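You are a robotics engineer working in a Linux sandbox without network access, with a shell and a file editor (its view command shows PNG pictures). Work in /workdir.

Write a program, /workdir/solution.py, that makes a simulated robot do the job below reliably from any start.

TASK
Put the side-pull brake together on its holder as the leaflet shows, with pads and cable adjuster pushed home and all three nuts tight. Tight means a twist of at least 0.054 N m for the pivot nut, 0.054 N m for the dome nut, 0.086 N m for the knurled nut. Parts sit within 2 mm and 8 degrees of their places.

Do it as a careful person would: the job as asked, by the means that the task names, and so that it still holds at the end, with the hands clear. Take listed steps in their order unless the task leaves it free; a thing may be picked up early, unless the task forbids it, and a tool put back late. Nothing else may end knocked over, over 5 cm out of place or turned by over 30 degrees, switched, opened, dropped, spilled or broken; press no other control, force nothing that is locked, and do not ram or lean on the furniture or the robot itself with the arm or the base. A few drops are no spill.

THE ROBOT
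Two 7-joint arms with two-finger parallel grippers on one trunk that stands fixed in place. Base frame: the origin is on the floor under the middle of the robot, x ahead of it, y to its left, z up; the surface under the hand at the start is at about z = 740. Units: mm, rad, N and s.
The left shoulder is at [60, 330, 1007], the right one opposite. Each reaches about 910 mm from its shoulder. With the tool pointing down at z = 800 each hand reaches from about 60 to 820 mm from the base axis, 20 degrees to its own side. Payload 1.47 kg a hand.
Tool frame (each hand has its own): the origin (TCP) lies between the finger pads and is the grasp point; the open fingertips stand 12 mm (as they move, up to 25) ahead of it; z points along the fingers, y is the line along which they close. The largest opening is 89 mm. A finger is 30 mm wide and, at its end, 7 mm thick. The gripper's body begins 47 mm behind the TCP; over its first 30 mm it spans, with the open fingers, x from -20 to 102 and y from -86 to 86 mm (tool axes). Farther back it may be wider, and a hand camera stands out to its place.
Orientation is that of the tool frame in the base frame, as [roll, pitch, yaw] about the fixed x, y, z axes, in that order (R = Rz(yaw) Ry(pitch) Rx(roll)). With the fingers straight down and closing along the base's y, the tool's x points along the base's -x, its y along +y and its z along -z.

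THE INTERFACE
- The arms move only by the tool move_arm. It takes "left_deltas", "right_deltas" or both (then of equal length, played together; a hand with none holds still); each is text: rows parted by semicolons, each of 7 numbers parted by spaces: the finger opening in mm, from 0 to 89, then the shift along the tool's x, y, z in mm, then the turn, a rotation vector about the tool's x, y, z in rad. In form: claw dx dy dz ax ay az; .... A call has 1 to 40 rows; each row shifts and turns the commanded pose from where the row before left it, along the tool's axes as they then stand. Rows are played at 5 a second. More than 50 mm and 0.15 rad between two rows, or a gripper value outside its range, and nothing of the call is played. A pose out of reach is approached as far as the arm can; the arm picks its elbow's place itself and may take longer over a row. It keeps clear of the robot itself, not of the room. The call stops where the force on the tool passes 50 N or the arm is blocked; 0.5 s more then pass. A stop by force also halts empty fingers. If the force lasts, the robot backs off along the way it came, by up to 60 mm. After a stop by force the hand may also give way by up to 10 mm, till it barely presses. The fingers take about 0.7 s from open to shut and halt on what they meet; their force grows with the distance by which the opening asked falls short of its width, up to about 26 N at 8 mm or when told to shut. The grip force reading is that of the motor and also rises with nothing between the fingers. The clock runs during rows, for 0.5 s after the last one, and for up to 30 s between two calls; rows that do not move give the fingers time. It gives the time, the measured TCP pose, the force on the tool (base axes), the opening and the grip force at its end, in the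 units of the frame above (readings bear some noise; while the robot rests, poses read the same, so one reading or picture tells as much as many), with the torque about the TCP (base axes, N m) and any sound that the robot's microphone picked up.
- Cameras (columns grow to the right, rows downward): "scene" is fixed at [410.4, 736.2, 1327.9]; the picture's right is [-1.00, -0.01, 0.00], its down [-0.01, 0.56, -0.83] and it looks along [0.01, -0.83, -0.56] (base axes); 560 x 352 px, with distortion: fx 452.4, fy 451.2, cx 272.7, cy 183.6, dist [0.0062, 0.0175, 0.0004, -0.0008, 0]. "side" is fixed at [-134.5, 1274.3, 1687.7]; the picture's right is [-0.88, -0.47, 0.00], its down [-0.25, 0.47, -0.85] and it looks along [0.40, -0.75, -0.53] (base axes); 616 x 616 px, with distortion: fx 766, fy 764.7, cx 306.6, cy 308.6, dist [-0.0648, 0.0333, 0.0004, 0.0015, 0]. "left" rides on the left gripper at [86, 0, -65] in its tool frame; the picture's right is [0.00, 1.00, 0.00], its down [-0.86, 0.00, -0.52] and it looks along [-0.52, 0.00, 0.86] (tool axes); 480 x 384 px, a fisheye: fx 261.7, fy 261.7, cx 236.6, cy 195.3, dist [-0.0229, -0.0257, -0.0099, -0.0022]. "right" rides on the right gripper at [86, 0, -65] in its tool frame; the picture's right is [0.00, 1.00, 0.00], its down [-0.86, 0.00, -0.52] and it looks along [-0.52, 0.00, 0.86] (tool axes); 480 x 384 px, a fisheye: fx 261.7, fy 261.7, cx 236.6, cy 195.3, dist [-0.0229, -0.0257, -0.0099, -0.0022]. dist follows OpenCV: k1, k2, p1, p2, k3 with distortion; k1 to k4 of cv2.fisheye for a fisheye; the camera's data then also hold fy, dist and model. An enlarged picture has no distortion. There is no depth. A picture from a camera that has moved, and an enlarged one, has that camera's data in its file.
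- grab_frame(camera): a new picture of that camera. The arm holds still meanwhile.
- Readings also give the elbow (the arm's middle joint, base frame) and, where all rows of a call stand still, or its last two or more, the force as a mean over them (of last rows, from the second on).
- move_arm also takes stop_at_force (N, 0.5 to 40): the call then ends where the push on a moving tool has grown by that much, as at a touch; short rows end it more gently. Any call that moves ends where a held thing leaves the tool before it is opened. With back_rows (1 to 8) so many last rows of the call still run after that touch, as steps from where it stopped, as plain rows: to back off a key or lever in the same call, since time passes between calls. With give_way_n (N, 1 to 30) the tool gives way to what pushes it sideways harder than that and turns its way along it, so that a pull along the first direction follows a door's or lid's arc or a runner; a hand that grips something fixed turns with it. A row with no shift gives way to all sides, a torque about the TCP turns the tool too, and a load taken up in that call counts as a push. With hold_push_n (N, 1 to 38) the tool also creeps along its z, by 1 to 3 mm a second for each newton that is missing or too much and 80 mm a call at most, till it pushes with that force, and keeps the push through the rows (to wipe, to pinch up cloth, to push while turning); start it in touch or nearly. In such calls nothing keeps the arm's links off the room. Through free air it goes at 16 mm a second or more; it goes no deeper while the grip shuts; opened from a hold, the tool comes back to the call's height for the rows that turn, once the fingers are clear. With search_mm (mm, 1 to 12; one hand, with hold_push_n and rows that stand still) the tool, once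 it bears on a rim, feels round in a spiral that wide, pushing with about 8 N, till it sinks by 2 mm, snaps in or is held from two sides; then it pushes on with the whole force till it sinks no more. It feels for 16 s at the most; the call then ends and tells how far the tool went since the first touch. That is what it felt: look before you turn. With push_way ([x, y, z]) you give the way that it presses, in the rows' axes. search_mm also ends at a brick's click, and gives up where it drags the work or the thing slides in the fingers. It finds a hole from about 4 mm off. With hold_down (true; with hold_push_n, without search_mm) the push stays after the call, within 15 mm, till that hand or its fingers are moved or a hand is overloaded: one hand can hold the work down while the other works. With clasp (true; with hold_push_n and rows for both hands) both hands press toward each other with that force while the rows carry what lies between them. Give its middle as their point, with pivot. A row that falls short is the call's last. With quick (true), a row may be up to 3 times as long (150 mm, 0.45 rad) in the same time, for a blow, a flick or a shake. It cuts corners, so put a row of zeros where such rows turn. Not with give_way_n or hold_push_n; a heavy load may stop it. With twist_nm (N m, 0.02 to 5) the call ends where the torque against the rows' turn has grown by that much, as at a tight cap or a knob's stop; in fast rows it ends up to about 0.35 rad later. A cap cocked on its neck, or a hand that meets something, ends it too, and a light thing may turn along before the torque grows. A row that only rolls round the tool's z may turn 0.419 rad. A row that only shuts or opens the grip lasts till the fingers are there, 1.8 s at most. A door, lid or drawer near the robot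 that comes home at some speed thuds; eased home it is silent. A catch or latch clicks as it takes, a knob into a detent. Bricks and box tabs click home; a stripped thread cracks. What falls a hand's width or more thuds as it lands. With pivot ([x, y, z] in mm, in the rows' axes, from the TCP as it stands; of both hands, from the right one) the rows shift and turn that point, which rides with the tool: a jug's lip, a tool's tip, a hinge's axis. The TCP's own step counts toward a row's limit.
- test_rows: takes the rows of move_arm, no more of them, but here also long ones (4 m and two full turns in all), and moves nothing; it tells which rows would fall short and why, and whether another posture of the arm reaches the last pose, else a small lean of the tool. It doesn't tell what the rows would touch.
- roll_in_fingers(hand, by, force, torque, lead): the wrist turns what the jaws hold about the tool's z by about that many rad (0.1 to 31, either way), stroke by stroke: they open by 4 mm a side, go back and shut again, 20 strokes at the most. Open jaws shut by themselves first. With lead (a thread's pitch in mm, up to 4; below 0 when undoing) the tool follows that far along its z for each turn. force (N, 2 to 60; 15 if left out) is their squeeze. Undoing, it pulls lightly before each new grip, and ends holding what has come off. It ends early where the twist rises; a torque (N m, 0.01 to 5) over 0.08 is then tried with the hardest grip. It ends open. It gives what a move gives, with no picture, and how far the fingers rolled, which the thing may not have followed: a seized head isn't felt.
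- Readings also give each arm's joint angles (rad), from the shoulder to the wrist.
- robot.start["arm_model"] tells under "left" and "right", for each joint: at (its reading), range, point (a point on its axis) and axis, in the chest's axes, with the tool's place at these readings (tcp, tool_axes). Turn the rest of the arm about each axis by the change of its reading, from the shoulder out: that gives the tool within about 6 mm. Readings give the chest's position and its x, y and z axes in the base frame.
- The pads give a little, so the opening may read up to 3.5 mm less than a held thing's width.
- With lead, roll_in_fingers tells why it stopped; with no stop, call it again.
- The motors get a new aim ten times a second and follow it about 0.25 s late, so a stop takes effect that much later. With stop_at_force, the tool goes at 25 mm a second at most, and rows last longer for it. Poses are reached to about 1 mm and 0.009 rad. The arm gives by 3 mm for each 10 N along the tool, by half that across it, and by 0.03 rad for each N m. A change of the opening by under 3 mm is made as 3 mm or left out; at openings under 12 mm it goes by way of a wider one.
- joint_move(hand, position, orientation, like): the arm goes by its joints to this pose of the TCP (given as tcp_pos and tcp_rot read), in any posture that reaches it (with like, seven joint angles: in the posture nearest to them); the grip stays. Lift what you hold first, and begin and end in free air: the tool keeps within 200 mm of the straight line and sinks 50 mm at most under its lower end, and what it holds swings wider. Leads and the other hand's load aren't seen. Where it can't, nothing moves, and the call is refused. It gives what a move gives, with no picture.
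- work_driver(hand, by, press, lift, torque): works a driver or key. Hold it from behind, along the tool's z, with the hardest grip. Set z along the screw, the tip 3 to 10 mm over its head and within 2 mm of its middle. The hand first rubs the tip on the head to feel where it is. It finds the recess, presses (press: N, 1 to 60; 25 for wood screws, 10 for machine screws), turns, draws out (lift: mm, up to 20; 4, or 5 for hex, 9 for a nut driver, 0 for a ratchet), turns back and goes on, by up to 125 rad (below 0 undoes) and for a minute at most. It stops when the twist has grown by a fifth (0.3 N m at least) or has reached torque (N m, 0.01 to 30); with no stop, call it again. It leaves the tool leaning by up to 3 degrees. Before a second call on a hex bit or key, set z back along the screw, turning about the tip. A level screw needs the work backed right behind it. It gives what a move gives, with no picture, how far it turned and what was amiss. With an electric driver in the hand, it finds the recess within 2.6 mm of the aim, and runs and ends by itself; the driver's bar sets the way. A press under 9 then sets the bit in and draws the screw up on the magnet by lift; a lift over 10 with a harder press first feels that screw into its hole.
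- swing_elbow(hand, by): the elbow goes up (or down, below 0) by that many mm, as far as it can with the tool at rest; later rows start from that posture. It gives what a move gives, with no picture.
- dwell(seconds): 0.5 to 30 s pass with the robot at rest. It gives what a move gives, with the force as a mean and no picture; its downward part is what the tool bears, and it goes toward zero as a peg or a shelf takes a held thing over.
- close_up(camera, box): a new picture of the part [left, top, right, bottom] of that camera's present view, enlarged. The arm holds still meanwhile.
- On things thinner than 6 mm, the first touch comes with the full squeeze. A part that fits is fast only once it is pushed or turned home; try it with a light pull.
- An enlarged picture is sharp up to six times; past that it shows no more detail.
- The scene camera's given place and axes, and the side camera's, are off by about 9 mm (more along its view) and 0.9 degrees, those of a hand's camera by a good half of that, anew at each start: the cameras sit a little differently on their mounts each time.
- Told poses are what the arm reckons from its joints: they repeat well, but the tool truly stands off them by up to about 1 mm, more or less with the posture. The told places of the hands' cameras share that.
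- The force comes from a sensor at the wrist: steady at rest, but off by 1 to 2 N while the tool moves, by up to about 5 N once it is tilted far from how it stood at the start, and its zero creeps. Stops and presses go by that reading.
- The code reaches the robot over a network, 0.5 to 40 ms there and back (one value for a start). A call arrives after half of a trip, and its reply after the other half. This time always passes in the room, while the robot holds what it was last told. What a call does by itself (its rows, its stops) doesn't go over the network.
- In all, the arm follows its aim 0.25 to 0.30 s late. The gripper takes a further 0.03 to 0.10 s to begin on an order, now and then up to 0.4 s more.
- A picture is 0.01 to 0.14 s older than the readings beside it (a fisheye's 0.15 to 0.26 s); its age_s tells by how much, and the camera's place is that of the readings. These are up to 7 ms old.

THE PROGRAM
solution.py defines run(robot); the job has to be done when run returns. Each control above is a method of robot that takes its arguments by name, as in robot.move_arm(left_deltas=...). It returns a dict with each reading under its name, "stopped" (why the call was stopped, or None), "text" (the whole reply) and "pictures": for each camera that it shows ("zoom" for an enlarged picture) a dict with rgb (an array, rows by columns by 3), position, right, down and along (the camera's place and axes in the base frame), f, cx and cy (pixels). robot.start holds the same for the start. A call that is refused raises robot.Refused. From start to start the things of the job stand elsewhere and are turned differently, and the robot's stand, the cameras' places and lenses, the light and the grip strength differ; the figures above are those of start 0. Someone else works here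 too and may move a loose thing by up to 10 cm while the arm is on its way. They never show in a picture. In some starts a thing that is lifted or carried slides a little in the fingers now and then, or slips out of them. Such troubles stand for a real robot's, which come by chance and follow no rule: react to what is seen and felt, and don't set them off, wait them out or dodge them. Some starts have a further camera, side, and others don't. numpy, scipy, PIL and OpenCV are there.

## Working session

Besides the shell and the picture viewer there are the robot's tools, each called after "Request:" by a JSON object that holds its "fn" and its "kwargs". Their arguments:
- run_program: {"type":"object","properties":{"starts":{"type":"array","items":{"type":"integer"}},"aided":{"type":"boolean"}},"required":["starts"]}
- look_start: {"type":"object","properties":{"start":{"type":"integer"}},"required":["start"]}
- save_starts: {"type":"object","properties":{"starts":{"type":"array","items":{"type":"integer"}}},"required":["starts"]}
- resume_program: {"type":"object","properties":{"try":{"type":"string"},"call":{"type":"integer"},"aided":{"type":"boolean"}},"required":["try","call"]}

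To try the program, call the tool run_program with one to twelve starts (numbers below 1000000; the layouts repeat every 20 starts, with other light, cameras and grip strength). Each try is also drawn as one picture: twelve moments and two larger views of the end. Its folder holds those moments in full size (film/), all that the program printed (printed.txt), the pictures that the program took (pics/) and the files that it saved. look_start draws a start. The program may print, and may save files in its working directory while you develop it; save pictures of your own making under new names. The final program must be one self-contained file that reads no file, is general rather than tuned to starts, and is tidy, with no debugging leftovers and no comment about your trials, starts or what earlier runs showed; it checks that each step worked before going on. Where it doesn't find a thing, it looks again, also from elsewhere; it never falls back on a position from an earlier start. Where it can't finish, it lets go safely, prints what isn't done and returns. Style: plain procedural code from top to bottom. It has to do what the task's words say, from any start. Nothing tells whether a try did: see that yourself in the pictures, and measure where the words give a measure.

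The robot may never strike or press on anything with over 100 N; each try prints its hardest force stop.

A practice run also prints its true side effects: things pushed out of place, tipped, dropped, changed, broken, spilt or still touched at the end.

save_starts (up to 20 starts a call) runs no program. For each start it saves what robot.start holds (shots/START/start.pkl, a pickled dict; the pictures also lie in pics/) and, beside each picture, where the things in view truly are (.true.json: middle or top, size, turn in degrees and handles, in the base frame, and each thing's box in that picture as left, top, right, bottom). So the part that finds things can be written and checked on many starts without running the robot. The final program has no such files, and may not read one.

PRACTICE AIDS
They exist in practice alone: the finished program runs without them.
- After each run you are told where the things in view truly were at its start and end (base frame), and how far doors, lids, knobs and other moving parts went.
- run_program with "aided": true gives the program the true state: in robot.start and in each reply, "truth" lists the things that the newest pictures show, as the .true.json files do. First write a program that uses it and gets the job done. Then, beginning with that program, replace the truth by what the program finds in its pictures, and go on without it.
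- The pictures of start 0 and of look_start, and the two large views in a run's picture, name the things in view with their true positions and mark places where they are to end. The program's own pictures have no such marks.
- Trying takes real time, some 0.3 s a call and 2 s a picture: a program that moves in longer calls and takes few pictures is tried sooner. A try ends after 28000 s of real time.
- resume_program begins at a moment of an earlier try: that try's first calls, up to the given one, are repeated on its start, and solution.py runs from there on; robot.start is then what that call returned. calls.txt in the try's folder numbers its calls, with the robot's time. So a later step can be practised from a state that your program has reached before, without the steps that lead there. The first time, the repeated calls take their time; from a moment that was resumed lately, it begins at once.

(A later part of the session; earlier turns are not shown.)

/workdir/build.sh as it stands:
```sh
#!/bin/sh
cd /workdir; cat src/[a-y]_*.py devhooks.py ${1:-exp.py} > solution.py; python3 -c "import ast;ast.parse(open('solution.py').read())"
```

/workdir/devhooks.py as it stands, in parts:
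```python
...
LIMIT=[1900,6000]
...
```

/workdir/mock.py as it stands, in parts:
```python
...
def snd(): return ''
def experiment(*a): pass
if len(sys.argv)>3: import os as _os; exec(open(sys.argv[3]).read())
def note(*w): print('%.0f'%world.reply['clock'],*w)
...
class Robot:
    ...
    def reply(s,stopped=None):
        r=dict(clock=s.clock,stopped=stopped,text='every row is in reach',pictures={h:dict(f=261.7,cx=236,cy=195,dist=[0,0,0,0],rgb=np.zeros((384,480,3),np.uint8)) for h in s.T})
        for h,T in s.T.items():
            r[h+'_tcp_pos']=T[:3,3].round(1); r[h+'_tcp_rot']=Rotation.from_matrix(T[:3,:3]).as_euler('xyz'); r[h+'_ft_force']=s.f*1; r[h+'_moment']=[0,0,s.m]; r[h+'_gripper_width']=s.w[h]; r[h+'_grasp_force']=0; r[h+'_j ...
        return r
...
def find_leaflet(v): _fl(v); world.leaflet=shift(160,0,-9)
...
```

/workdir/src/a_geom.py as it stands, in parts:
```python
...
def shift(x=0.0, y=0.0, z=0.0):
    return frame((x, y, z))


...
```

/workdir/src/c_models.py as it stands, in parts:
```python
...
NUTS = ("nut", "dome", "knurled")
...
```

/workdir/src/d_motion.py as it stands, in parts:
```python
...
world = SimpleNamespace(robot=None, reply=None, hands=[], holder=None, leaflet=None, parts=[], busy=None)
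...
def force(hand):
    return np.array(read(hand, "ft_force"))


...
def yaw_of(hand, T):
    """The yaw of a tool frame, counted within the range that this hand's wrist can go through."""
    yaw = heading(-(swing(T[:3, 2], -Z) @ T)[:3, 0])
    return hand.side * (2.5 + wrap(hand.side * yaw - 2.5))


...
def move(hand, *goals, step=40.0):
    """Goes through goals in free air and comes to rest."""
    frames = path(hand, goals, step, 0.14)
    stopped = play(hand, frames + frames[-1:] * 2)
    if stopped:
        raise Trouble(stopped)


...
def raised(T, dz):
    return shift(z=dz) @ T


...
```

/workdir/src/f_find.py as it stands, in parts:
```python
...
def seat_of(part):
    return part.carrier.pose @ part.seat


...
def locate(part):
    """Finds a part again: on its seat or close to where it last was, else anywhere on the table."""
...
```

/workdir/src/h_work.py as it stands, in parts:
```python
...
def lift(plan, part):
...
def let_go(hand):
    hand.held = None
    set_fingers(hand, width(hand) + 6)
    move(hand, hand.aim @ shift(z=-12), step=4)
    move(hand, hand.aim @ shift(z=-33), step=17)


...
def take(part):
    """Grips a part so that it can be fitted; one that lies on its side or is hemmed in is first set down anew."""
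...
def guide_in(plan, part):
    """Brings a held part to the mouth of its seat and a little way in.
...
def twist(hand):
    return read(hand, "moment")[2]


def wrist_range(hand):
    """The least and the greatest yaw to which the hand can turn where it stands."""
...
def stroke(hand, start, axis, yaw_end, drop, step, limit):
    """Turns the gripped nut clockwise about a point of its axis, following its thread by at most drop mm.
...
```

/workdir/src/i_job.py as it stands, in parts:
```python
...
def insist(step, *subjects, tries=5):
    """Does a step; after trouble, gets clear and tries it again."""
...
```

```bash
cd /workdir; ls runs | tail -8; ls runs/030_start50; grep -n "cwd\|getcwd" exp_old.py | head; (python3 mock.py 2 0.05 > m0.txt 2>&1 &  python3 mock.py 3 0.1 > m1.txt 2>&1; wait); tail -3 m0.txt m1.txt; grep -c TROUBLE m0.txt m1.txt
```

```text
030_start56
030_start57
030_start58
030_start59
031_start54
032_start54
032_start57
033_start54
calls.txt
film
film.png
log.txt
pics
printed.txt
solution.py
state_end_47.1.pkl
views.pk
6:        if int(_os.getcwd().split('start')[-1].split('/')[0] if 'start' in _os.getcwd() else round(world.reply['clock']))%2:
m0.txt:5
m1.txt:13tail: option used in invalid context -- 3
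```

```bash
cd /workdir; grep -h "TROUBLE\|Error\|Not fin\|^clock" m0.txt m1.txt; cat runs/030_start50/printed.txt | head -5; grep -rn "EXC" runs/0[2-3]*/log.txt | head -3; grep -A3 EXC runs/03*/log.txt | head
```

```text
335 TROUBLE force
553 TROUBLE the red arm's pad is not where it was
732 TROUBLE force
941 TROUBLE the knurled nut is not in the fingers
965 TROUBLE the knurled nut is not in the fingers
clock 1052.3000000000725
195 TROUBLE the return spring is not on its seat
208 TROUBLE the fingers could not get round the return spring
232 TROUBLE the first brass washer is not in the fingers
373 TROUBLE the holder is not where it was
443 TROUBLE the second brass washer is not where it was
579 TROUBLE the fingers could not get round the dome nut
673 TROUBLE the red arm's pad is not where it was
700 TROUBLE the red arm's pad is not in the fingers
726 TROUBLE the fingers could not get round the red arm's pad
907 TROUBLE the fingers could not get round the silver arm's pad
1062 TROUBLE the knurled nut is not where it was
1140 TROUBLE the knurled nut is not in the fingers
1186 TROUBLE the knurled nut is not in the fingers
clock 1230.6000000001054
Not finished: the holder could not be seen from all round. Not fitted: pivot spacer, return spring, first brass washer, red arm, nylon washer, silver arm, second brass washer, pivot nut, dome nut, red arm's pad, silver arm's pad, cable adjuster, cable washer, knurled nut
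runs/033_start54/log.txt:11:6 EXC Traceback (most recent call last):
runs/033_start54/log.txt:6 EXC Traceback (most recent call last):
runs/033_start54/log.txt-  File "solution.py", line 1913, in run
runs/033_start54/log.txt-    try: _run(robot)
runs/033_start54/log.txt-         ~~~~^^^^^^^
```

```bash
cd /workdir; cat > exp.py <<'EOF'

LIMIT[:]=[1500,3300]
_H=[0]
def aim_off(part):
    if _H[0]%2 and part.kind in ('red','silver','pad','adjuster','dome','nut','knurled','nylon') and not getattr(part,'offed',0):
        part.offed=1
        a=np.random.uniform(0,6.28); d=1.6*np.array([np.cos(a),np.sin(a),0])
        if part.kind=='adjuster': d=d[[2,0,1]]
        note('INJECT',d); return shift(*d)
    return np.eye(4)
def nut_test(part):
    if part.pose is None: locate(part)
    plan=take(part); hand=plan.hand; lift(plan,part)
    way,seated,zero=guide_in(plan,part)
    start, axis = hand.aim, np.r_[(hand.aim @ hand.held)[:2, 3], hand.aim[2, 3]]
    low,high=wrist_range(hand)
    note('stroke',stroke(hand,start,axis,max(low,yaw_of(hand,start)-3),1,0.4,0.1),yaw_of(hand,start)-yaw_of(hand,hand.aim),force(hand)-zero,twist(hand))
    move(hand,raised(hand.aim,3),step=1); note('PULL',part.name,force(hand)-zero)
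    move(hand,raised(hand.aim,-3),step=1); let_go(hand)
    part.pose=raised(seat_of(part),3); part.fitted=True
def assemble():
    _H[0]=int(round(world.reply['right_tcp_pos'][0]*10+world.reply['left_tcp_pos'][1]*10)); note('MODE',_H[0]%4)
    views = []
    for hand in world.hands:
        insist(unwind, hand, tries=2)
    for hand in world.hands:
        insist(calibrate, hand, tries=3)
        views += insist(survey, hand)
    find_leaflet(views)
    insist(search, views, world.parts)
    for part in world.parts:
        if part.kind not in NUTS: insist(add_part, part)
        elif part.kind=='knurled' or part.kind==('dome' if _H[0]%4!=3 else 'nut'): insist(nut_test,part,tries=2)
    insist(finish, tries=2)
EOF
./build.sh; python3 mock.py 1 0 exp.py 2>&1 | tail -n 4
```

```text
    if len(sys.argv)>3: import os as _os; exec(open(sys.argv[3]).read())
                                          ~~~~^^^^^^^^^^^^^^^^^^^^^^^^^^
  File "<string>", line 2, in <module>
NameError: name 'LIMIT' is not defined
```

```bash
cd /workdir; sed -i 's/^def experiment(\*a): pass/LIMIT=[0,0]/' mock.py; python3 mock.py 1 0 exp.py 2>&1 | tail -n 4
```

```text
715 holder [0. 0. 0.] 0.8 at [0. 0.] 0.0 arms [(np.float64(0.7), array([0., 0.])), (np.float64(-0.7), array([0., 0.]))]
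715 seat cable adjuster 0.89 [0. 0. 0.] [0. 0. 0.] 0
715 brake [0.63 0.63]
clock 718.8000000000179
```

Request:
{"fn": "run_program", "kwargs": {"starts": [62,67,70,71,73,74,76,77,65,72,54,75]}}

```text
start 62: the program ran to its end; ended at 926 s after 594 calls; force stops 0; side effects: none; picture: runs/035_start62/film.png
truly, at the start (base frame, mm): pivot spacer middle [634.0, 170.0, 753.0], turned 36.0 degrees; return spring middle [585.0, 170.0, 760.0], turned -90.0 degrees; brass washer middle [520.0, 245.0, 758.0], turned -90.0 degrees; red brake arm middle [590.0, -148.0, 759.0], turned -24.0 degrees; nylon washer middle [520.0, 200.0, 758.0], turned -90.0 degrees; silver brake arm middle [414.0, -212.0, 751.0], turned 6.0 degrees; brass washer middle [520.0, 155.0, 758.0], turned -90.0 degrees; brake pad middle [344.0, 96.0, 761.0], turned -37.0 degrees; brake pad middle [516.0, 124.0, 770.0], turned -23.0 degrees; cable adjuster middle [392.0, 245.0, 755.0], turned -90.0 degrees; cable washer middle [460.0, 155.0, 758.0], turned -90.0 degrees; pivot nut middle [460.0, 245.0, 759.0], turned -90.0 degrees; dome nut middle [460.0, 200.0, 762.0], turned -90.0 degrees; knurled nut middle [430.0, 9.0, 753.0], turned 36.0 degrees; brake holder middle [521.0, 36.0, 779.0], turned -90.0 degrees; brake board middle [495.0, 30.0, 758.0], turned -90.0 degrees
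truly, at the end (base frame, mm): pivot spacer middle [535.0, 30.0, 771.0], turned -55.0 degrees; return spring middle [525.0, 30.0, 778.0], turned -89.0 degrees; brass washer middle [536.0, 30.0, 798.0], turned -146.0 degrees; red brake arm middle [510.0, 42.0, 784.0], turned -89.0 degrees; nylon washer middle [536.0, 30.0, 790.0], turned -147.0 degrees; silver brake arm middle [523.0, 56.0, 784.0], turned -90.0 degrees; brass washer middle [536.0, 30.0, 782.0], turned -60.0 degrees; brake pad middle [484.0, 46.0, 790.0], turned 90.0 degrees; brake pad middle [484.0, 13.0, 790.0], turned -89.0 degrees; cable adjuster middle [569.0, 86.0, 793.0], turned -90.0 degrees; cable washer middle [531.0, 86.0, 790.0], turned -111.0 degrees; pivot nut middle [536.0, 30.0, 807.0], turned 98.0 degrees; dome nut middle [460.0, 200.0, 762.0], turned -90.0 degrees; knurled nut middle [531.0, 86.0, 801.0], turned 22.0 degrees
Not finished: the adjuster or the arms do not stay in their places. Not fitted: dome nut

start 67: the program ran to its end; ended at 921 s after 622 calls; force stops 0; side effects: none; picture: runs/035_start67/film.png
truly, at the start (base frame, mm): pivot spacer middle [693.0, 125.0, 749.0], turned 92.0 degrees; return spring middle [635.0, 120.0, 760.0], turned -90.0 degrees; brass washer middle [570.0, 195.0, 758.0], turned -90.0 degrees; red brake arm middle [611.0, -267.0, 754.0], turned 0.0 degrees; nylon washer middle [570.0, 150.0, 758.0], turned -90.0 degrees; silver brake arm middle [420.0, -193.0, 751.0], turned 116.0 degrees; brass washer middle [570.0, 105.0, 758.0], turned -90.0 degrees; brake pad middle [375.0, 145.0, 745.0], turned -110.0 degrees; brake pad middle [468.0, 51.0, 770.0], turned 144.0 degrees; cable adjuster middle [442.0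, 195.0, 755.0], turned -90.0 degrees; cable washer middle [510.0, 105.0, 758.0], turned -90.0 degrees; pivot nut middle [510.0, 195.0, 759.0], turned -90.0 degrees; dome nut middle [510.0, 150.0, 762.0], turned -90.0 degrees; knurled nut middle [471.0, -47.0, 753.0], turned 17.0 degrees; brake holder middle [571.0, -14.0, 779.0], turned -90.0 degrees; brake board middle [545.0, -20.0, 758.0], turned -90.0 degrees
truly, at the end (base frame, mm): pivot spacer middle [586.0, -20.0, 771.0], turned -56.0 degrees; return spring middle [576.0, -20.0, 778.0], turned -89.0 degrees; brass washer middle [586.0, -20.0, 800.0], turned -24.0 degrees; red brake arm middle [561.0, -8.0, 784.0], turned -89.0 degrees; nylon washer middle [586.0, -20.0, 790.0], turned -13.0 degrees; silver brake arm middle [585.0, 8.0, 783.0], turned -112.0 degrees; brass washer middle [586.0, -20.0, 782.0], turned -146.0 degrees; brake pad middle [535.0, -39.0, 790.0], turned -89.0 degrees; brake pad middle [538.0, 6.0, 788.0], turned 89.0 degrees; cable adjuster middle [443.0, 195.0, 756.0], turned -90.0 degrees; cable washer middle [511.0, 105.0, 758.0], turned -90.0 degrees; pivot nut middle [510.0, 195.0, 759.0], turned -90.0 degrees; dome nut middle [586.0, -20.0, 813.0], turned 98.0 degrees; knurled nut middle [472.0, -47.0, 753.0], turned 17.0 degrees
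Not finished: the silver arm's pad is not in the fingers. Not fitted: pivot nut, silver arm's pad, cable adjuster, cable washer, knurled nut

start 70: the program ran to its end; ended at 895 s after 582 calls; force stops 0; side effects: none; picture: runs/035_start70/film.png
truly, at the start (base frame, mm): pivot spacer middle [550.0, 269.0, 744.0], turned 166.0 degrees; return spring middle [485.0, 170.0, 760.0], turned -90.0 degrees; brass washer middle [420.0, 245.0, 758.0], turned -90.0 degrees; red brake arm middle [481.0, -145.0, 759.0], turned -172.0 degrees; nylon washer middle [420.0, 200.0, 758.0], turned -90.0 degrees; silver brake arm middle [280.0, -192.0, 751.0], turned -58.0 degrees; brass washer middle [420.0, 155.0, 758.0], turned -90.0 degrees; brake pad middle [446.0, -52.0, 770.0], turned 81.0 degrees; brake pad middle [503.0, -12.0, 770.0], turned 176.0 degrees; cable adjuster middle [292.0, 245.0, 755.0], turned -90.0 degrees; cable washer middle [360.0, 155.0, 758.0], turned -90.0 degrees; pivot nut middle [360.0, 245.0, 759.0], turned -90.0 degrees; dome nut middle [360.0, 200.0, 762.0], turned -90.0 degrees; knurled nut middle [521.0, 62.0, 753.0], turned 4.0 degrees; brake holder middle [421.0, 36.0, 779.0], turned -90.0 degrees; brake board middle [395.0, 30.0, 758.0], turned -90.0 degrees
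truly, at the end (base frame, mm): pivot spacer middle [435.0, 30.0, 771.0], turned -98.0 degrees; return spring middle [425.0, 29.0, 778.0], turned -89.0 degrees; brass washer middle [435.0, 29.0, 798.0], turned -149.0 degrees; red brake arm middle [409.0, 42.0, 784.0], turned -89.0 degrees; nylon washer middle [435.0, 30.0, 790.0], turned -146.0 degrees; silver brake arm middle [423.0, 56.0, 784.0], turned -90.0 degrees; brass washer middle [435.0, 30.0, 782.0], turned -179.0 degrees; brake pad middle [383.0, 46.0, 790.0], turned 90.0 degrees; brake pad middle [383.0, 11.0, 790.0], turned -90.0 degrees; cable adjuster middle [469.0, 85.0, 793.0], turned -89.0 degrees; cable washer middle [430.0, 86.0, 790.0], turned -105.0 degrees; pivot nut middle [360.0, 245.0, 759.0], turned -90.0 degrees; dome nut middle [435.0, 30.0, 813.0], turned 99.0 degrees; knurled nut middle [429.0, 86.0, 801.0], turned -9.0 degrees
Not finished: the adjuster or the arms do not stay in their places. Not fitted: pivot nut

start 71: the program ran to its end; ended at 1023 s after 655 calls; force stops 0; side effects: none; picture: runs/035_start71/film.png
truly, at the start (base frame, mm): pivot spacer middle [518.0, 236.0, 749.0], turned 2.0 degrees; return spring middle [535.0, 120.0, 760.0], turned -90.0 degrees; brass washer middle [470.0, 195.0, 758.0], turned -90.0 degrees; red brake arm middle [542.0, -170.0, 760.0], turned -58.0 degrees; nylon washer middle [470.0, 150.0, 758.0], turned -90.0 degrees; silver brake arm middle [366.0, -259.0, 751.0], turned -7.0 degrees; brass washer middle [470.0, 105.0, 758.0], turned -90.0 degrees; brake pad middle [283.0, 160.0, 745.0], turned -73.0 degrees; brake pad middle [361.0, 117.0, 770.0], turned 68.0 degrees; cable adjuster middle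 [342.0, 195.0, 755.0], turned -90.0 degrees; cable washer middle [410.0, 105.0, 758.0], turned -90.0 degrees; pivot nut middle [410.0, 195.0, 759.0], turned -90.0 degrees; dome nut middle [410.0, 150.0, 762.0], turned -90.0 degrees; knurled nut middle [369.0, -35.0, 753.0], turned 162.0 degrees; brake holder middle [471.0, -14.0, 779.0], turned -90.0 degrees; brake board middle [445.0, -20.0, 758.0], turned -90.0 degrees
truly, at the end (base frame, mm): pivot spacer middle [483.0, -19.0, 771.0], turned -119.0 degrees; return spring middle [472.0, -19.0, 778.0], turned -89.0 degrees; brass washer middle [483.0, -20.0, 798.0], turned -14.0 degrees; red brake arm middle [457.0, -7.0, 784.0], turned -89.0 degrees; nylon washer middle [482.0, -19.0, 790.0], turned -179.0 degrees; silver brake arm middle [470.0, 7.0, 784.0], turned -89.0 degrees; brass washer middle [483.0, -20.0, 782.0], turned -150.0 degrees; brake pad middle [431.0, -37.0, 790.0], turned -89.0 degrees; brake pad middle [430.0, -4.0, 790.0], turned 91.0 degrees; cable adjuster middle [516.0, 37.0, 793.0], turned -90.0 degrees; cable washer middle [478.0, 37.0, 790.0], turned -100.0 degrees; pivot nut middle [409.0, 195.0, 759.0], turned -90.0 degrees; dome nut middle [483.0, -19.0, 813.0], turned 99.0 degrees; knurled nut middle [477.0, 37.0, 801.0], turned 51.0 degrees

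start 73: the program ran to its end; ended at 852 s after 559 calls; force stops 0; side effects: none; picture: runs/035_start73/film.png
truly, at the start (base frame, mm): pivot spacer middle [673.0, 272.0, 744.0], turned -110.0 degrees; return spring middle [535.0, 170.0, 760.0], turned -90.0 degrees; brass washer middle [470.0, 245.0, 758.0], turned -90.0 degrees; red brake arm middle [529.0, -208.0, 759.0], turned 30.0 degrees; nylon washer middle [470.0, 200.0, 758.0], turned -90.0 degrees; silver brake arm middle [449.0, -99.0, 756.0], turned -92.0 degrees; brass washer middle [470.0, 155.0, 758.0], turned -90.0 degrees; brake pad middle [281.0, 208.0, 761.0], turned -143.0 degrees; brake pad middle [434.0, 126.0, 770.0], turned 124.0 degrees; cable adjuster middle [342.0, 245.0, 755.0], turned -90.0 degrees; cable washer middle [410.0, 155.0, 758.0], turned -90.0 degrees; pivot nut middle [410.0, 245.0, 759.0], turned -90.0 degrees; dome nut middle [410.0, 200.0, 762.0], turned -90.0 degrees; knurled nut middle [560.0, 65.0, 753.0], turned -109.0 degrees; brake holder middle [471.0, 36.0, 779.0], turned -90.0 degrees; brake board middle [445.0, 30.0, 758.0], turned -90.0 degrees
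truly, at the end (base frame, mm): pivot spacer middle [486.0, 29.0, 771.0], turned 38.0 degrees; return spring middle [476.0, 29.0, 778.0], turned -89.0 degrees; brass washer middle [486.0, 29.0, 798.0], turned -14.0 degrees; red brake arm middle [460.0, 42.0, 784.0], turned -90.0 degrees; nylon washer middle [486.0, 29.0, 790.0], turned -78.0 degrees; silver brake arm middle [474.0, 56.0, 784.0], turned -90.0 degrees; brass washer middle [486.0, 29.0, 782.0], turned -13.0 degrees; brake pad middle [434.0, 45.0, 790.0], turned 90.0 degrees; brake pad middle [434.0, 12.0, 790.0], turned -91.0 degrees; cable adjuster middle [520.0, 85.0, 793.0], turned -89.0 degrees; cable washer middle [482.0, 85.0, 790.0], turned -107.0 degrees; pivot nut middle [410.0, 245.0, 759.0], turned -90.0 degrees; dome nut middle [486.0, 29.0, 813.0], turned -142.0 degrees; knurled nut middle [482.0, 85.0, 801.0], turned 95.0 degrees

start 74: the program ran to its end; ended at 945 s after 613 calls; force stops 0; side effects: none; picture: runs/035_start74/film.png
truly, at the start (base frame, mm): pivot spacer middle [559.0, 244.0, 744.0], turned 121.0 degrees; return spring middle [535.0, 120.0, 760.0], turned -90.0 degrees; brass washer middle [470.0, 195.0, 758.0], turned -90.0 degrees; red brake arm middle [546.0, -181.0, 759.0], turned 114.0 degrees; nylon washer middle [470.0, 150.0, 758.0], turned -90.0 degrees; silver brake arm middle [418.0, -177.0, 756.0], turned 144.0 degrees; brass washer middle [470.0, 105.0, 758.0], turned -90.0 degrees; brake pad middle [501.0, 212.0, 770.0], turned 39.0 degrees; brake pad middle [374.0, -1.0, 770.0], turned -161.0 degrees; cable adjuster middle [342.0, 195.0, 755.0], turned -90.0 degrees; cable washer middle [410.0, 105.0, 758.0], turned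 -90.0 degrees; pivot nut middle [410.0, 195.0, 759.0], turned -90.0 degrees; dome nut middle [410.0, 150.0, 762.0], turned -90.0 degrees; knurled nut middle [560.0, -61.0, 753.0], turned 51.0 degrees; brake holder middle [471.0, -14.0, 779.0], turned -90.0 degrees; brake board middle [445.0, -20.0, 758.0], turned -90.0 degrees
truly, at the end (base frame, mm): pivot spacer middle [486.0, -21.0, 771.0], turned 136.0 degrees; return spring middle [475.0, -21.0, 778.0], turned -87.0 degrees; brass washer middle [486.0, -21.0, 799.0], turned -15.0 degrees; red brake arm middle [460.0, -8.0, 784.0], turned -91.0 degrees; nylon washer middle [486.0, -21.0, 790.0], turned -15.0 degrees; silver brake arm middle [474.0, 6.0, 784.0], turned -90.0 degrees; brass washer middle [485.0, -20.0, 782.0], turned -11.0 degrees; brake pad middle [434.0, -4.0, 790.0], turned 92.0 degrees; brake pad middle [434.0, -37.0, 790.0], turned -91.0 degrees; cable adjuster middle [520.0, 35.0, 793.0], turned -90.0 degrees; cable washer middle [482.0, 35.0, 790.0], turned -116.0 degrees; pivot nut middle [410.0, 195.0, 759.0], turned -90.0 degrees; dome nut middle [486.0, -21.0, 813.0], turned 99.0 degrees; knurled nut middle [483.0, 35.0, 801.0], turned 39.0 degrees

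start 76: the program ran to its end; ended at 1044 s after 690 calls; force stops 0; side effects: none; picture: runs/035_start76/film.png
truly, at the start (base frame, mm): pivot spacer middle [547.0, -206.0, 753.0], turned 2.0 degrees; return spring middle [535.0, 20.0, 760.0], turned -90.0 degrees; brass washer middle [470.0, 95.0, 758.0], turned -90.0 degrees; red brake arm middle [538.0, -335.0, 758.0], turned 77.0 degrees; nylon washer middle [470.0, 50.0, 758.0], turned -90.0 degrees; silver brake arm middle [328.0, -105.0, 751.0], turned -63.0 degrees; brass washer middle [470.0, 5.0, 758.0], turned -90.0 degrees; brake pad middle [389.0, 144.0, 761.0], turned 170.0 degrees; brake pad middle [345.0, -25.0, 770.0], turned -90.0 degrees; cable adjuster middle [342.0, 95.0, 755.0], turned -90.0 degrees; cable washer middle [410.0, 5.0, 758.0], turned -90.0 degrees; pivot nut middle [410.0, 95.0, 759.0], turned -90.0 degrees; dome nut middle [410.0, 50.0, 762.0], turned -90.0 degrees; knurled nut middle [572.0, -108.0, 753.0], turned -126.0 degrees; brake holder middle [471.0, -114.0, 779.0], turned -90.0 degrees; brake leaflet middle [743.0, -67.0, 873.0], turned -96.0 degrees
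truly, at the end (base frame, mm): pivot spacer middle [486.0, -120.0, 771.0], turned -11.0 degrees; return spring middle [476.0, -120.0, 778.0], turned -90.0 degrees; brass washer middle [486.0, -120.0, 798.0], turned -17.0 degrees; red brake arm middle [460.0, -107.0, 784.0], turned -89.0 degrees; nylon washer middle [486.0, -120.0, 790.0], turned -144.0 degrees; silver brake arm middle [474.0, -93.0, 784.0], turned -91.0 degrees; brass washer middle [486.0, -120.0, 782.0], turned -103.0 degrees; brake pad middle [434.0, -138.0, 790.0], turned -89.0 degrees; brake pad middle [434.0, -102.0, 790.0], turned 89.0 degrees; cable adjuster middle [521.0, -65.0, 793.0], turned -90.0 degrees; cable washer middle [481.0, -63.0, 790.0], turned -105.0 degrees; pivot nut middle [486.0, -120.0, 807.0], turned 98.0 degrees; dome nut middle [410.0, 50.0, 762.0], turned -90.0 degrees; knurled nut middle [481.0, -64.0, 801.0], turned 35.0 degrees; brake board middle [445.0, -120.0, 758.0], turned -90.0 degrees
Not finished: the adjuster or the arms do not stay in their places. Not fitted: dome nut

start 77: the program ran to its end; ended at 771 s after 531 calls; force stops 0; side effects: none; picture: runs/035_start77/film.png
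truly, at the start (base frame, mm): pivot spacer middle [541.0, 249.0, 749.0], turned -118.0 degrees; return spring middle [485.0, 170.0, 760.0], turned -90.0 degrees; brass washer middle [420.0, 245.0, 758.0], turned -90.0 degrees; red brake arm middle [484.0, -153.0, 761.0], turned 83.0 degrees; nylon washer middle [420.0, 200.0, 758.0], turned -90.0 degrees; silver brake arm middle [297.0, -139.0, 756.0], turned -79.0 degrees; brass washer middle [420.0, 155.0, 758.0], turned -90.0 degrees; brake pad middle [262.0, 125.0, 770.0], turned 176.0 degrees; brake pad middle [296.0, -8.0, 770.0], turned -133.0 degrees; cable adjuster middle [292.0, 245.0, 755.0], turned -90.0 degrees; cable washer middle [360.0, 155.0, 758.0], turned -90.0 degrees; pivot nut middle [360.0, 245.0, 759.0], turned -90.0 degrees; dome nut middle [360.0, 200.0, 762.0], turned -90.0 degrees; knurled nut middle [305.0, 36.0, 753.0], turned 26.0 degrees; brake holder middle [421.0, 36.0, 779.0], turned -90.0 degrees; brake board middle [395.0, 30.0, 758.0], turned -90.0 degrees
truly, at the end (base frame, mm): pivot spacer middle [436.0, 30.0, 771.0], turned 175.0 degrees; return spring middle [426.0, 30.0, 778.0], turned -90.0 degrees; brass washer middle [435.0, 30.0, 798.0], turned 180.0 degrees; red brake arm middle [410.0, 42.0, 784.0], turned -91.0 degrees; nylon washer middle [436.0, 30.0, 790.0], turned 179.0 degrees; silver brake arm middle [424.0, 57.0, 784.0], turned -90.0 degrees; brass washer middle [436.0, 30.0, 782.0], turned -14.0 degrees; brake pad middle [384.0, 47.0, 790.0], turned 90.0 degrees; brake pad middle [384.0, 13.0, 790.0], turned -90.0 degrees; cable adjuster middle [470.0, 85.0, 793.0], turned -89.0 degrees; cable washer middle [433.0, 86.0, 790.0], turned 178.0 degrees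; pivot nut middle [360.0, 245.0, 759.0], turned -90.0 degrees; dome nut middle [436.0, 30.0, 813.0], turned -142.0 degrees; knurled nut middle [432.0, 86.0, 801.0], turned 18.0 degrees

start 65: the program ran to its end; ended at 898 s after 583 calls; force stops 0; side effects: none; picture: runs/035_start65/film.png
truly, at the start (base frame, mm): pivot spacer middle [571.0, 230.0, 749.0], turned 5.0 degrees; return spring middle [585.0, 120.0, 760.0], turned -90.0 degrees; brass washer middle [520.0, 195.0, 758.0], turned -90.0 degrees; red brake arm middle [605.0, -271.0, 756.0], turned 91.0 degrees; nylon washer middle [520.0, 150.0, 758.0], turned -90.0 degrees; silver brake arm middle [438.0, -247.0, 752.0], turned -158.0 degrees; brass washer middle [520.0, 105.0, 758.0], turned -90.0 degrees; brake pad middle [475.0, 244.0, 761.0], turned 12.0 degrees; brake pad middle [428.0, -96.0, 770.0], turned -175.0 degrees; cable adjuster middle [392.0, 195.0, 755.0], turned -90.0 degrees; cable washer middle [460.0, 105.0, 758.0], turned -90.0 degrees; pivot nut middle [460.0, 195.0, 759.0], turned -90.0 degrees; dome nut middle [460.0, 150.0, 762.0], turned -90.0 degrees; knurled nut middle [420.0, -40.0, 753.0], turned -124.0 degrees; brake holder middle [521.0, -14.0, 779.0], turned -90.0 degrees; brake board middle [495.0, -20.0, 758.0], turned -90.0 degrees
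truly, at the end (base frame, mm): pivot spacer middle [536.0, -20.0, 771.0], turned 12.0 degrees; return spring middle [525.0, -20.0, 778.0], turned -90.0 degrees; brass washer middle [536.0, -20.0, 799.0], turned -14.0 degrees; red brake arm middle [510.0, -8.0, 784.0], turned -89.0 degrees; nylon washer middle [536.0, -20.0, 790.0], turned -15.0 degrees; silver brake arm middle [524.0, 7.0, 784.0], turned -91.0 degrees; brass washer middle [536.0, -20.0, 782.0], turned -149.0 degrees; brake pad middle [484.0, -38.0, 790.0], turned -89.0 degrees; brake pad middle [484.0, -3.0, 790.0], turned 89.0 degrees; cable adjuster middle [571.0, 35.0, 793.0], turned -90.0 degrees; cable washer middle [531.0, 36.0, 790.0], turned 180.0 degrees; pivot nut middle [460.0, 195.0, 759.0], turned -90.0 degrees; dome nut middle [536.0, -20.0, 813.0], turned 98.0 degrees; knurled nut middle [531.0, 36.0, 801.0], turned 155.0 degrees
Not finished: the adjuster or the arms do not stay in their places. Not fitted: pivot nut

start 72: the program ran to its end; ended at 779 s after 487 calls; force stops 0; side effects: none; picture: runs/035_start72/film.png
truly, at the start (base frame, mm): pivot spacer middle [643.0, 3.0, 749.0], turned -90.0 degrees; return spring middle [585.0, 120.0, 760.0], turned -90.0 degrees; brass washer middle [520.0, 195.0, 758.0], turned -90.0 degrees; red brake arm middle [574.0, -192.0, 766.0], turned -90.0 degrees; nylon washer middle [520.0, 150.0, 758.0], turned -90.0 degrees; silver brake arm middle [402.0, -258.0, 750.0], turned 45.0 degrees; brass washer middle [520.0, 105.0, 758.0], turned -90.0 degrees; brake pad middle [399.0, 242.0, 761.0], turned -147.0 degrees; brake pad middle [603.0, -17.0, 770.0], turned 86.0 degrees; cable adjuster middle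 [392.0, 195.0, 755.0], turned -90.0 degrees; cable washer middle [460.0, 105.0, 758.0], turned -90.0 degrees; pivot nut middle [460.0, 195.0, 759.0], turned -90.0 degrees; dome nut middle [460.0, 150.0, 762.0], turned -90.0 degrees; knurled nut middle [426.0, -53.0, 753.0], turned 94.0 degrees; brake holder middle [521.0, -14.0, 779.0], turned -90.0 degrees; brake board middle [495.0, -20.0, 758.0], turned -90.0 degrees
truly, at the end (base frame, mm): pivot spacer middle [536.0, -20.0, 771.0], turned -35.0 degrees; return spring middle [526.0, -20.0, 778.0], turned -90.0 degrees; brass washer middle [536.0, -20.0, 799.0], turned 180.0 degrees; red brake arm middle [510.0, -8.0, 784.0], turned -90.0 degrees; nylon washer middle [536.0, -20.0, 790.0], turned -11.0 degrees; silver brake arm middle [524.0, 6.0, 784.0], turned -90.0 degrees; brass washer middle [536.0, -20.0, 782.0], turned -149.0 degrees; brake pad middle [484.0, -38.0, 790.0], turned -89.0 degrees; brake pad middle [484.0, -4.0, 790.0], turned 90.0 degrees; cable adjuster middle [570.0, 35.0, 793.0], turned -90.0 degrees; cable washer middle [531.0, 36.0, 790.0], turned -117.0 degrees; pivot nut middle [536.0, -20.0, 807.0], turned -142.0 degrees; dome nut middle [460.0, 150.0, 762.0], turned -90.0 degrees; knurled nut middle [532.0, 36.0, 801.0], turned -50.0 degrees

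start 54: the program ran to its end; ended at 932 s after 566 calls; force stops 0; side effects: none; picture: runs/035_start54/film.png
truly, at the start (base frame, mm): pivot spacer middle [559.0, 244.0, 744.0], turned 121.0 degrees; return spring middle [535.0, 120.0, 760.0], turned -90.0 degrees; brass washer middle [470.0, 195.0, 758.0], turned -90.0 degrees; red brake arm middle [546.0, -181.0, 759.0], turned 114.0 degrees; nylon washer middle [470.0, 150.0, 758.0], turned -90.0 degrees; silver brake arm middle [418.0, -177.0, 756.0], turned 144.0 degrees; brass washer middle [470.0, 105.0, 758.0], turned -90.0 degrees; brake pad middle [501.0, 212.0, 770.0], turned 39.0 degrees; brake pad middle [374.0, -1.0, 770.0], turned -161.0 degrees; cable adjuster middle [342.0, 195.0, 755.0], turned -90.0 degrees; cable washer middle [410.0, 105.0, 758.0], turned -90.0 degrees; pivot nut middle [410.0, 195.0, 759.0], turned -90.0 degrees; dome nut middle [410.0, 150.0, 762.0], turned -90.0 degrees; knurled nut middle [560.0, -61.0, 753.0], turned 51.0 degrees; brake holder middle [471.0, -14.0, 779.0], turned -90.0 degrees; brake board middle [445.0, -20.0, 758.0], turned -90.0 degrees
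truly, at the end (base frame, mm): pivot spacer middle [485.0, -21.0, 771.0], turned 136.0 degrees; return spring middle [475.0, -21.0, 778.0], turned -89.0 degrees; brass washer middle [485.0, -21.0, 798.0], turned -14.0 degrees; red brake arm middle [459.0, -9.0, 784.0], turned -89.0 degrees; nylon washer middle [485.0, -21.0, 790.0], turned -75.0 degrees; silver brake arm middle [473.0, 5.0, 784.0], turned -89.0 degrees; brass washer middle [485.0, -21.0, 782.0], turned -146.0 degrees; brake pad middle [433.0, -5.0, 790.0], turned 91.0 degrees; brake pad middle [433.0, -39.0, 790.0], turned -90.0 degrees; cable adjuster middle [518.0, 35.0, 793.0], turned -89.0 degrees; cable washer middle [481.0, 35.0, 790.0], turned -101.0 degrees; pivot nut middle [410.0, 195.0, 759.0], turned -90.0 degrees; dome nut middle [485.0, -21.0, 813.0], turned 99.0 degrees; knurled nut middle [480.0, 35.0, 801.0], turned -29.0 degrees

start 75: the program ran to its end; ended at 983 s after 612 calls; force stops 0; side effects: none; picture: runs/035_start75/film.png
truly, at the start (base frame, mm): pivot spacer middle [592.0, 174.0, 749.0], turned 87.0 degrees; return spring middle [535.0, 170.0, 760.0], turned -90.0 degrees; brass washer middle [470.0, 245.0, 758.0], turned -90.0 degrees; red brake arm middle [532.0, -195.0, 760.0], turned 3.0 degrees; nylon washer middle [470.0, 200.0, 758.0], turned -90.0 degrees; silver brake arm middle [273.0, -85.0, 747.0], turned 165.0 degrees; brass washer middle [470.0, 155.0, 758.0], turned -90.0 degrees; brake pad middle [287.0, 30.0, 761.0], turned 80.0 degrees; brake pad middle [393.0, 125.0, 770.0], turned 5.0 degrees; cable adjuster middle [342.0, 245.0, 755.0], turned -90.0 degrees; cable washer middle [410.0, 155.0, 758.0], turned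 -90.0 degrees; pivot nut middle [410.0, 245.0, 759.0], turned -90.0 degrees; dome nut middle [410.0, 200.0, 762.0], turned -90.0 degrees; knurled nut middle [369.0, 12.0, 753.0], turned -23.0 degrees; brake holder middle [471.0, 36.0, 779.0], turned -90.0 degrees; brake board middle [445.0, 30.0, 758.0], turned -90.0 degrees
truly, at the end (base frame, mm): pivot spacer middle [486.0, 30.0, 771.0], turned -135.0 degrees; return spring middle [476.0, 30.0, 778.0], turned -90.0 degrees; brass washer middle [486.0, 30.0, 798.0], turned -148.0 degrees; red brake arm middle [460.0, 42.0, 784.0], turned -88.0 degrees; nylon washer middle [486.0, 30.0, 790.0], turned -146.0 degrees; silver brake arm middle [474.0, 57.0, 784.0], turned -89.0 degrees; brass washer middle [486.0, 30.0, 782.0], turned -150.0 degrees; brake pad middle [434.0, 12.0, 790.0], turned -89.0 degrees; brake pad middle [434.0, 46.0, 790.0], turned 91.0 degrees; cable adjuster middle [519.0, 87.0, 793.0], turned -90.0 degrees; cable washer middle [481.0, 87.0, 790.0], turned -82.0 degrees; pivot nut middle [410.0, 245.0, 759.0], turned -90.0 degrees; dome nut middle [486.0, 30.0, 813.0], turned -141.0 degrees; knurled nut middle [480.0, 86.0, 801.0], turned -30.0 degrees
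Not finished: the adjuster or the arms do not stay in their places. Not fitted: pivot nut
```

```bash
cd /workdir; for d in runs/035_*; do echo "== $d $(grep MODE $d/log.txt) $(grep REAL $d/log.txt | tail -n1)"; grep "TROUBLE\|PULL\|brake \|INJECT\|unwound\|no plan" $d/log.txt | cut -c1-150 | tr '\n' '|' ; echo; done
```

```text
== runs/035_start54 0 MODE 1 932 REAL 3024 cpu 75
6 unwound left [0.154, -0.693, -0.499, 2.468, -0.321, 1.318, -2.302] |299 INJECT [ 1.58 -0.25  0.  ]|357 INJECT [0.02 1.6  0.  ]|371 no plan fitting_plans 0 0|439 INJECT [-1.23 -1.03  0.  ]|523 INJECT [ 0.36 -1.56  0.  ]|537 PULL dome nut [-2.9 -0.1 -7.9]|562 INJECT [-0.45 -1.53  0.  ]|613 INJECT [ 0.15 -1.59  0.  ]|675 INJECT [ 0.    0.09 -1.6 ]|787 INJECT [ 0.92 -1.31  0.  ]|803 PULL knurled nut [ 0.  -1.1 -1.3]|815 brake [1.14 0.26]|834 brake [1.05 0.2 ]|852 brake [1.04 0.2 ]|870 brake [1.03 0.24]|889 brake [0.97 0.29]|904 TROUBLE the adjuster or the arms do not stay in their places|910 brake [0.91 0.27]|928 brake [0.89 0.28]|
== runs/035_start62 0 MODE 3 926 REAL 2631 cpu 78
250 no plan fitting_plans 0 0|320 INJECT [1.59 0.21 0.  ]|358 INJECT [-1.39 -0.8   0.  ]|400 INJECT [-0.78  1.4   0.  ]|479 INJECT [-1.58 -0.22  0.  ]|489 PULL pivot nut [ 4.3 -3.  -6.4]|512 INJECT [-1.5   0.56  0.  ]|577 INJECT [-0.24  1.58  0.  ]|630 INJECT [ 0.    1.56 -0.36]|720 INJECT [-1.02 -1.23  0.  ]|730 PULL knurled nut [ 0.4  2.8 -1.9]|740 brake [0.98 0.15]|758 brake [1.17 0.18]|776 brake [1.2  0.21]|795 brake [1.22 0.17]|813 brake [1.2 0.2]|827 TROUBLE the adjuster or the arms do not stay in their places|832 brake [1.24 0.19]|850 brake [1.04 0.17]|869 brake [1.03 0.13]|887 brake [1.05 0.16]|906 brake [1.03 0.21]|920 TROUBLE the adjuster or the arms do not stay in their places|
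== runs/035_start65 0 MODE 2 898 REAL 2376 cpu 60
448 PULL dome nut [-1.3 -3.6 -6. ]|695 PULL knurled nut [ 0.6  3.1 -0.4]|708 brake [1.14 1.79]|727 brake [0.8  1.36]|746 brake [0.8  0.99]|764 brake [0.85 0.99]|783 brake [0.91 0.89]|797 TROUBLE the adjuster or the arms do not stay in their places|802 brake [0.92 0.94]|821 brake [0.96 0.89]|840 brake [1.01 0.83]|859 brake [1.02 0.79]|877 brake [1.05 0.82]|892 TROUBLE the adjuster or the arms do not stay in their places|
== runs/035_start67 0 MODE 1 921 REAL 2558 cpu 79
136 no plan fitting_plans 0 0|315 INJECT [1.22 1.04 0.  ]|357 INJECT [0.42 1.55 0.  ]|398 INJECT [0.86 1.35 0.  ]|509 INJECT [1.45 0.67 0.  ]|522 PULL dome nut [-3.3 -1.3 -2.5]|528 no plan fitting_plans 0 0|590 INJECT [-0.23 -1.58  0.  ]|659 INJECT [-0.97  1.27  0.  ]|726 TROUBLE the silver arm's pad is not on its seat|747 no plan fitting_plans 0 0|846 TROUBLE the silver arm's pad is not on its seat|862 TROUBLE the silver arm's pad is not in the fingers|886 TROUBLE the fingers could not get round the silver arm's pad|909 TROUBLE the silver arm's pad is not in the fingers|
== runs/035_start70 0 MODE 1 895 REAL 2545 cpu 63
276 INJECT [-1.05 -1.21  0.  ]|317 INJECT [1.52 0.51 0.  ]|354 INJECT [-1.24 -1.01  0.  ]|425 INJECT [-1.42 -0.74  0.  ]|442 PULL dome nut [ 6.2 -1.4 -7.4]|468 INJECT [-0.32 -1.57  0.  ]|526 INJECT [-1.56 -0.35  0.  ]|579 INJECT [ 0.   -0.94  1.3 ]|668 INJECT [ 1.52 -0.5   0.  ]|695 PULL knurled nut [ 6.4  0.3 -0.2]|706 brake [1.44 0.39]|724 brake [1.5  0.33]|743 brake [1.52 0.3 ]|761 brake [1.5  0.31]|780 brake [1.34 0.3 ]|794 TROUBLE the adjuster or the arms do not stay in their places|800 brake [1.34 0.27]|819 brake [1.37 0.26]|837 brake [1.31 0.26]|856 brake [1.32 0.24]|874 brake [1.31 0.23]|888 TROUBLE the adjuster or the arms do not stay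 in their places|
== runs/035_start71 0 MODE 1 1023 REAL 2767 cpu 97
152 no plan fitting_plans 0 0|316 no plan fitting_plans 0 0|388 INJECT [ 1.3  -0.93  0.  ]|430 INJECT [1.   1.25 0.  ]|464 TROUBLE stopped in row 5 (right hand): the held thing left the tool; the commanded pose is now the measured one|507 INJECT [-0.06  1.6   0.  ]|575 INJECT [-1.44  0.7   0.  ]|599 PULL dome nut [ 8.4 -1.8 -7.7]|605 no plan fitting_plans 0 0|670 INJECT [ 1.53 -0.47  0.  ]|724 INJECT [ 1.58 -0.24  0.  ]|769 INJECT [ 0.   -1.35  0.86]|870 TROUBLE stopped in row 5 (right hand): the held thing left the tool; the commanded pose is now the measured one|905 INJECT [-1.41 -0.76  0.  ]|915 PULL knurled nut [0.9 2.9 0.1]|927 brake [1.3  0.01]|945 brake [1.3  0.09]|963 brake [1.11 0.13]|981 brake [0.99 0.15]|999 brake [0.91 0.19]|1013 TROUBLE the adjuster or the arms do not stay in their places|1019 brake [0.83 0.19]|
== runs/035_start72 0 MODE 3 779 REAL 2407 cpu 71
147 no plan fitting_plans 0 0|330 INJECT [-0.83 -1.37  0.  ]|372 INJECT [0.97 1.28 0.  ]|409 INJECT [ 0.35 -1.56  0.  ]|486 INJECT [0.94 1.3  0.  ]|504 PULL pivot nut [ 7.  -1.2 -7.4]|530 INJECT [-1.52 -0.51  0.  ]|587 INJECT [ 1.23 -1.02  0.  ]|639 INJECT [ 0.    1.45 -0.69]|745 INJECT [1.05 1.21 0.  ]|762 PULL knurled nut [ 0.3 -0.3 -1.5]|774 brake [0.36 0.32]|
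== runs/035_start73 0 MODE 2 852 REAL 2482 cpu 86
267 no plan fitting_plans 0 0|390 no plan fitting_plans 0 0|551 PULL dome nut [ 0.4 -1.5 -8. ]|769 TROUBLE the cable washer is not on its seat|818 PULL knurled nut [-0.2  2.  -1.2]|829 brake [0.03 1.05]|847 brake [0.05 0.75]|
== runs/035_start74 0 MODE 2 946 REAL 2743 cpu 103
319 TROUBLE the red arm is not on its seat|342 no plan fitting_plans 0 0|342 no plan turning_plans 0 0|391 no plan fitting_plans 0 0|519 no plan fitting_plans 0 0|683 PULL dome nut [-1.3 -4.6 -5.5]|931 PULL knurled nut [-1.2  1.3 -1.5]|941 brake [0.68 0.25]|
== runs/035_start75 0 MODE 1 983 REAL 3085 cpu 74
140 no plan fitting_plans 0 0|324 INJECT [-0.57  1.49  0.  ]|385 INJECT [-0.31 -1.57  0.  ]|429 INJECT [-1.42 -0.73  0.  ]|516 INJECT [0.87 1.34 0.  ]|532 PULL dome nut [-0.1 -2.9 -5.6]|560 INJECT [1.43 0.71 0.  ]|611 INJECT [0.56 1.5  0.  ]|674 INJECT [ 0.   -1.59  0.16]|776 INJECT [-1.09  1.17  0.  ]|785 PULL knurled nut [ 3.5 -4.  -2.4]|795 brake [1.48 0.07]|813 brake [1.49 0.19]|832 brake [1.46 0.24]|850 brake [1.42 0.29]|869 brake [1.41 0.32]|883 TROUBLE the adjuster or the arms do not stay in their places|889 brake [1.4  0.38]|907 brake [1.39 0.41]|926 brake [1.38 0.4 ]|944 brake [1.38 0.39]|963 brake [1.31 0.37]|976 TROUBLE the adjuster or the arms do not stay in their places|
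== runs/035_start76 0 MODE 3 1044 REAL 3000 cpu 79
41 TROUBLE the camera could not be calibrated|262 no plan fitting_plans 0 0|330 INJECT [0.42 1.54 0.  ]|375 TROUBLE the red arm is not on its seat|417 INJECT [1.18 1.08 0.  ]|454 INJECT [-1.14 -1.12  0.  ]|525 INJECT [ 0.67 -1.45  0.  ]|543 PULL pivot nut [-1.8 -0.5 -6.9]|568 INJECT [-1.33 -0.89  0.  ]|656 INJECT [ 1.18 -1.08  0.  ]|722 INJECT [0.   0.65 1.46]|812 INJECT [-0.64 -1.47  0.  ]|822 PULL knurled nut [-0.8  3.1 -0.6]|834 brake [1.11 0.73]|852 brake [0.95 0.73]|871 brake [0.92 0.69]|890 brake [0.93 0.64]|908 brake [0.93 0.65]|921 TROUBLE the adjuster or the arms do not stay in their places|928 brake [0.93 0.66]|946 brake [0.97 0.67]|964 brake [0.96 0.65]|982 brake [0.92 0.65]|1001 brake [0.9  0.65]|1038 TROUBLE the adjuster or the arms do not stay in their places|
== runs/035_start77 0 MODE 0 771 REAL 2183 cpu 67
6 unwound left [0.131, -0.688, -0.48, 2.473, -0.312, 1.311, -2.311] |141 no plan fitting_plans 0 0|491 PULL dome nut [-1.1 -2.2 -7.3]|716 PULL knurled nut [-0.2  0.1 -1.1]|726 brake [0.03 0.4 ]|766 brake [0.08 0.32]|
```

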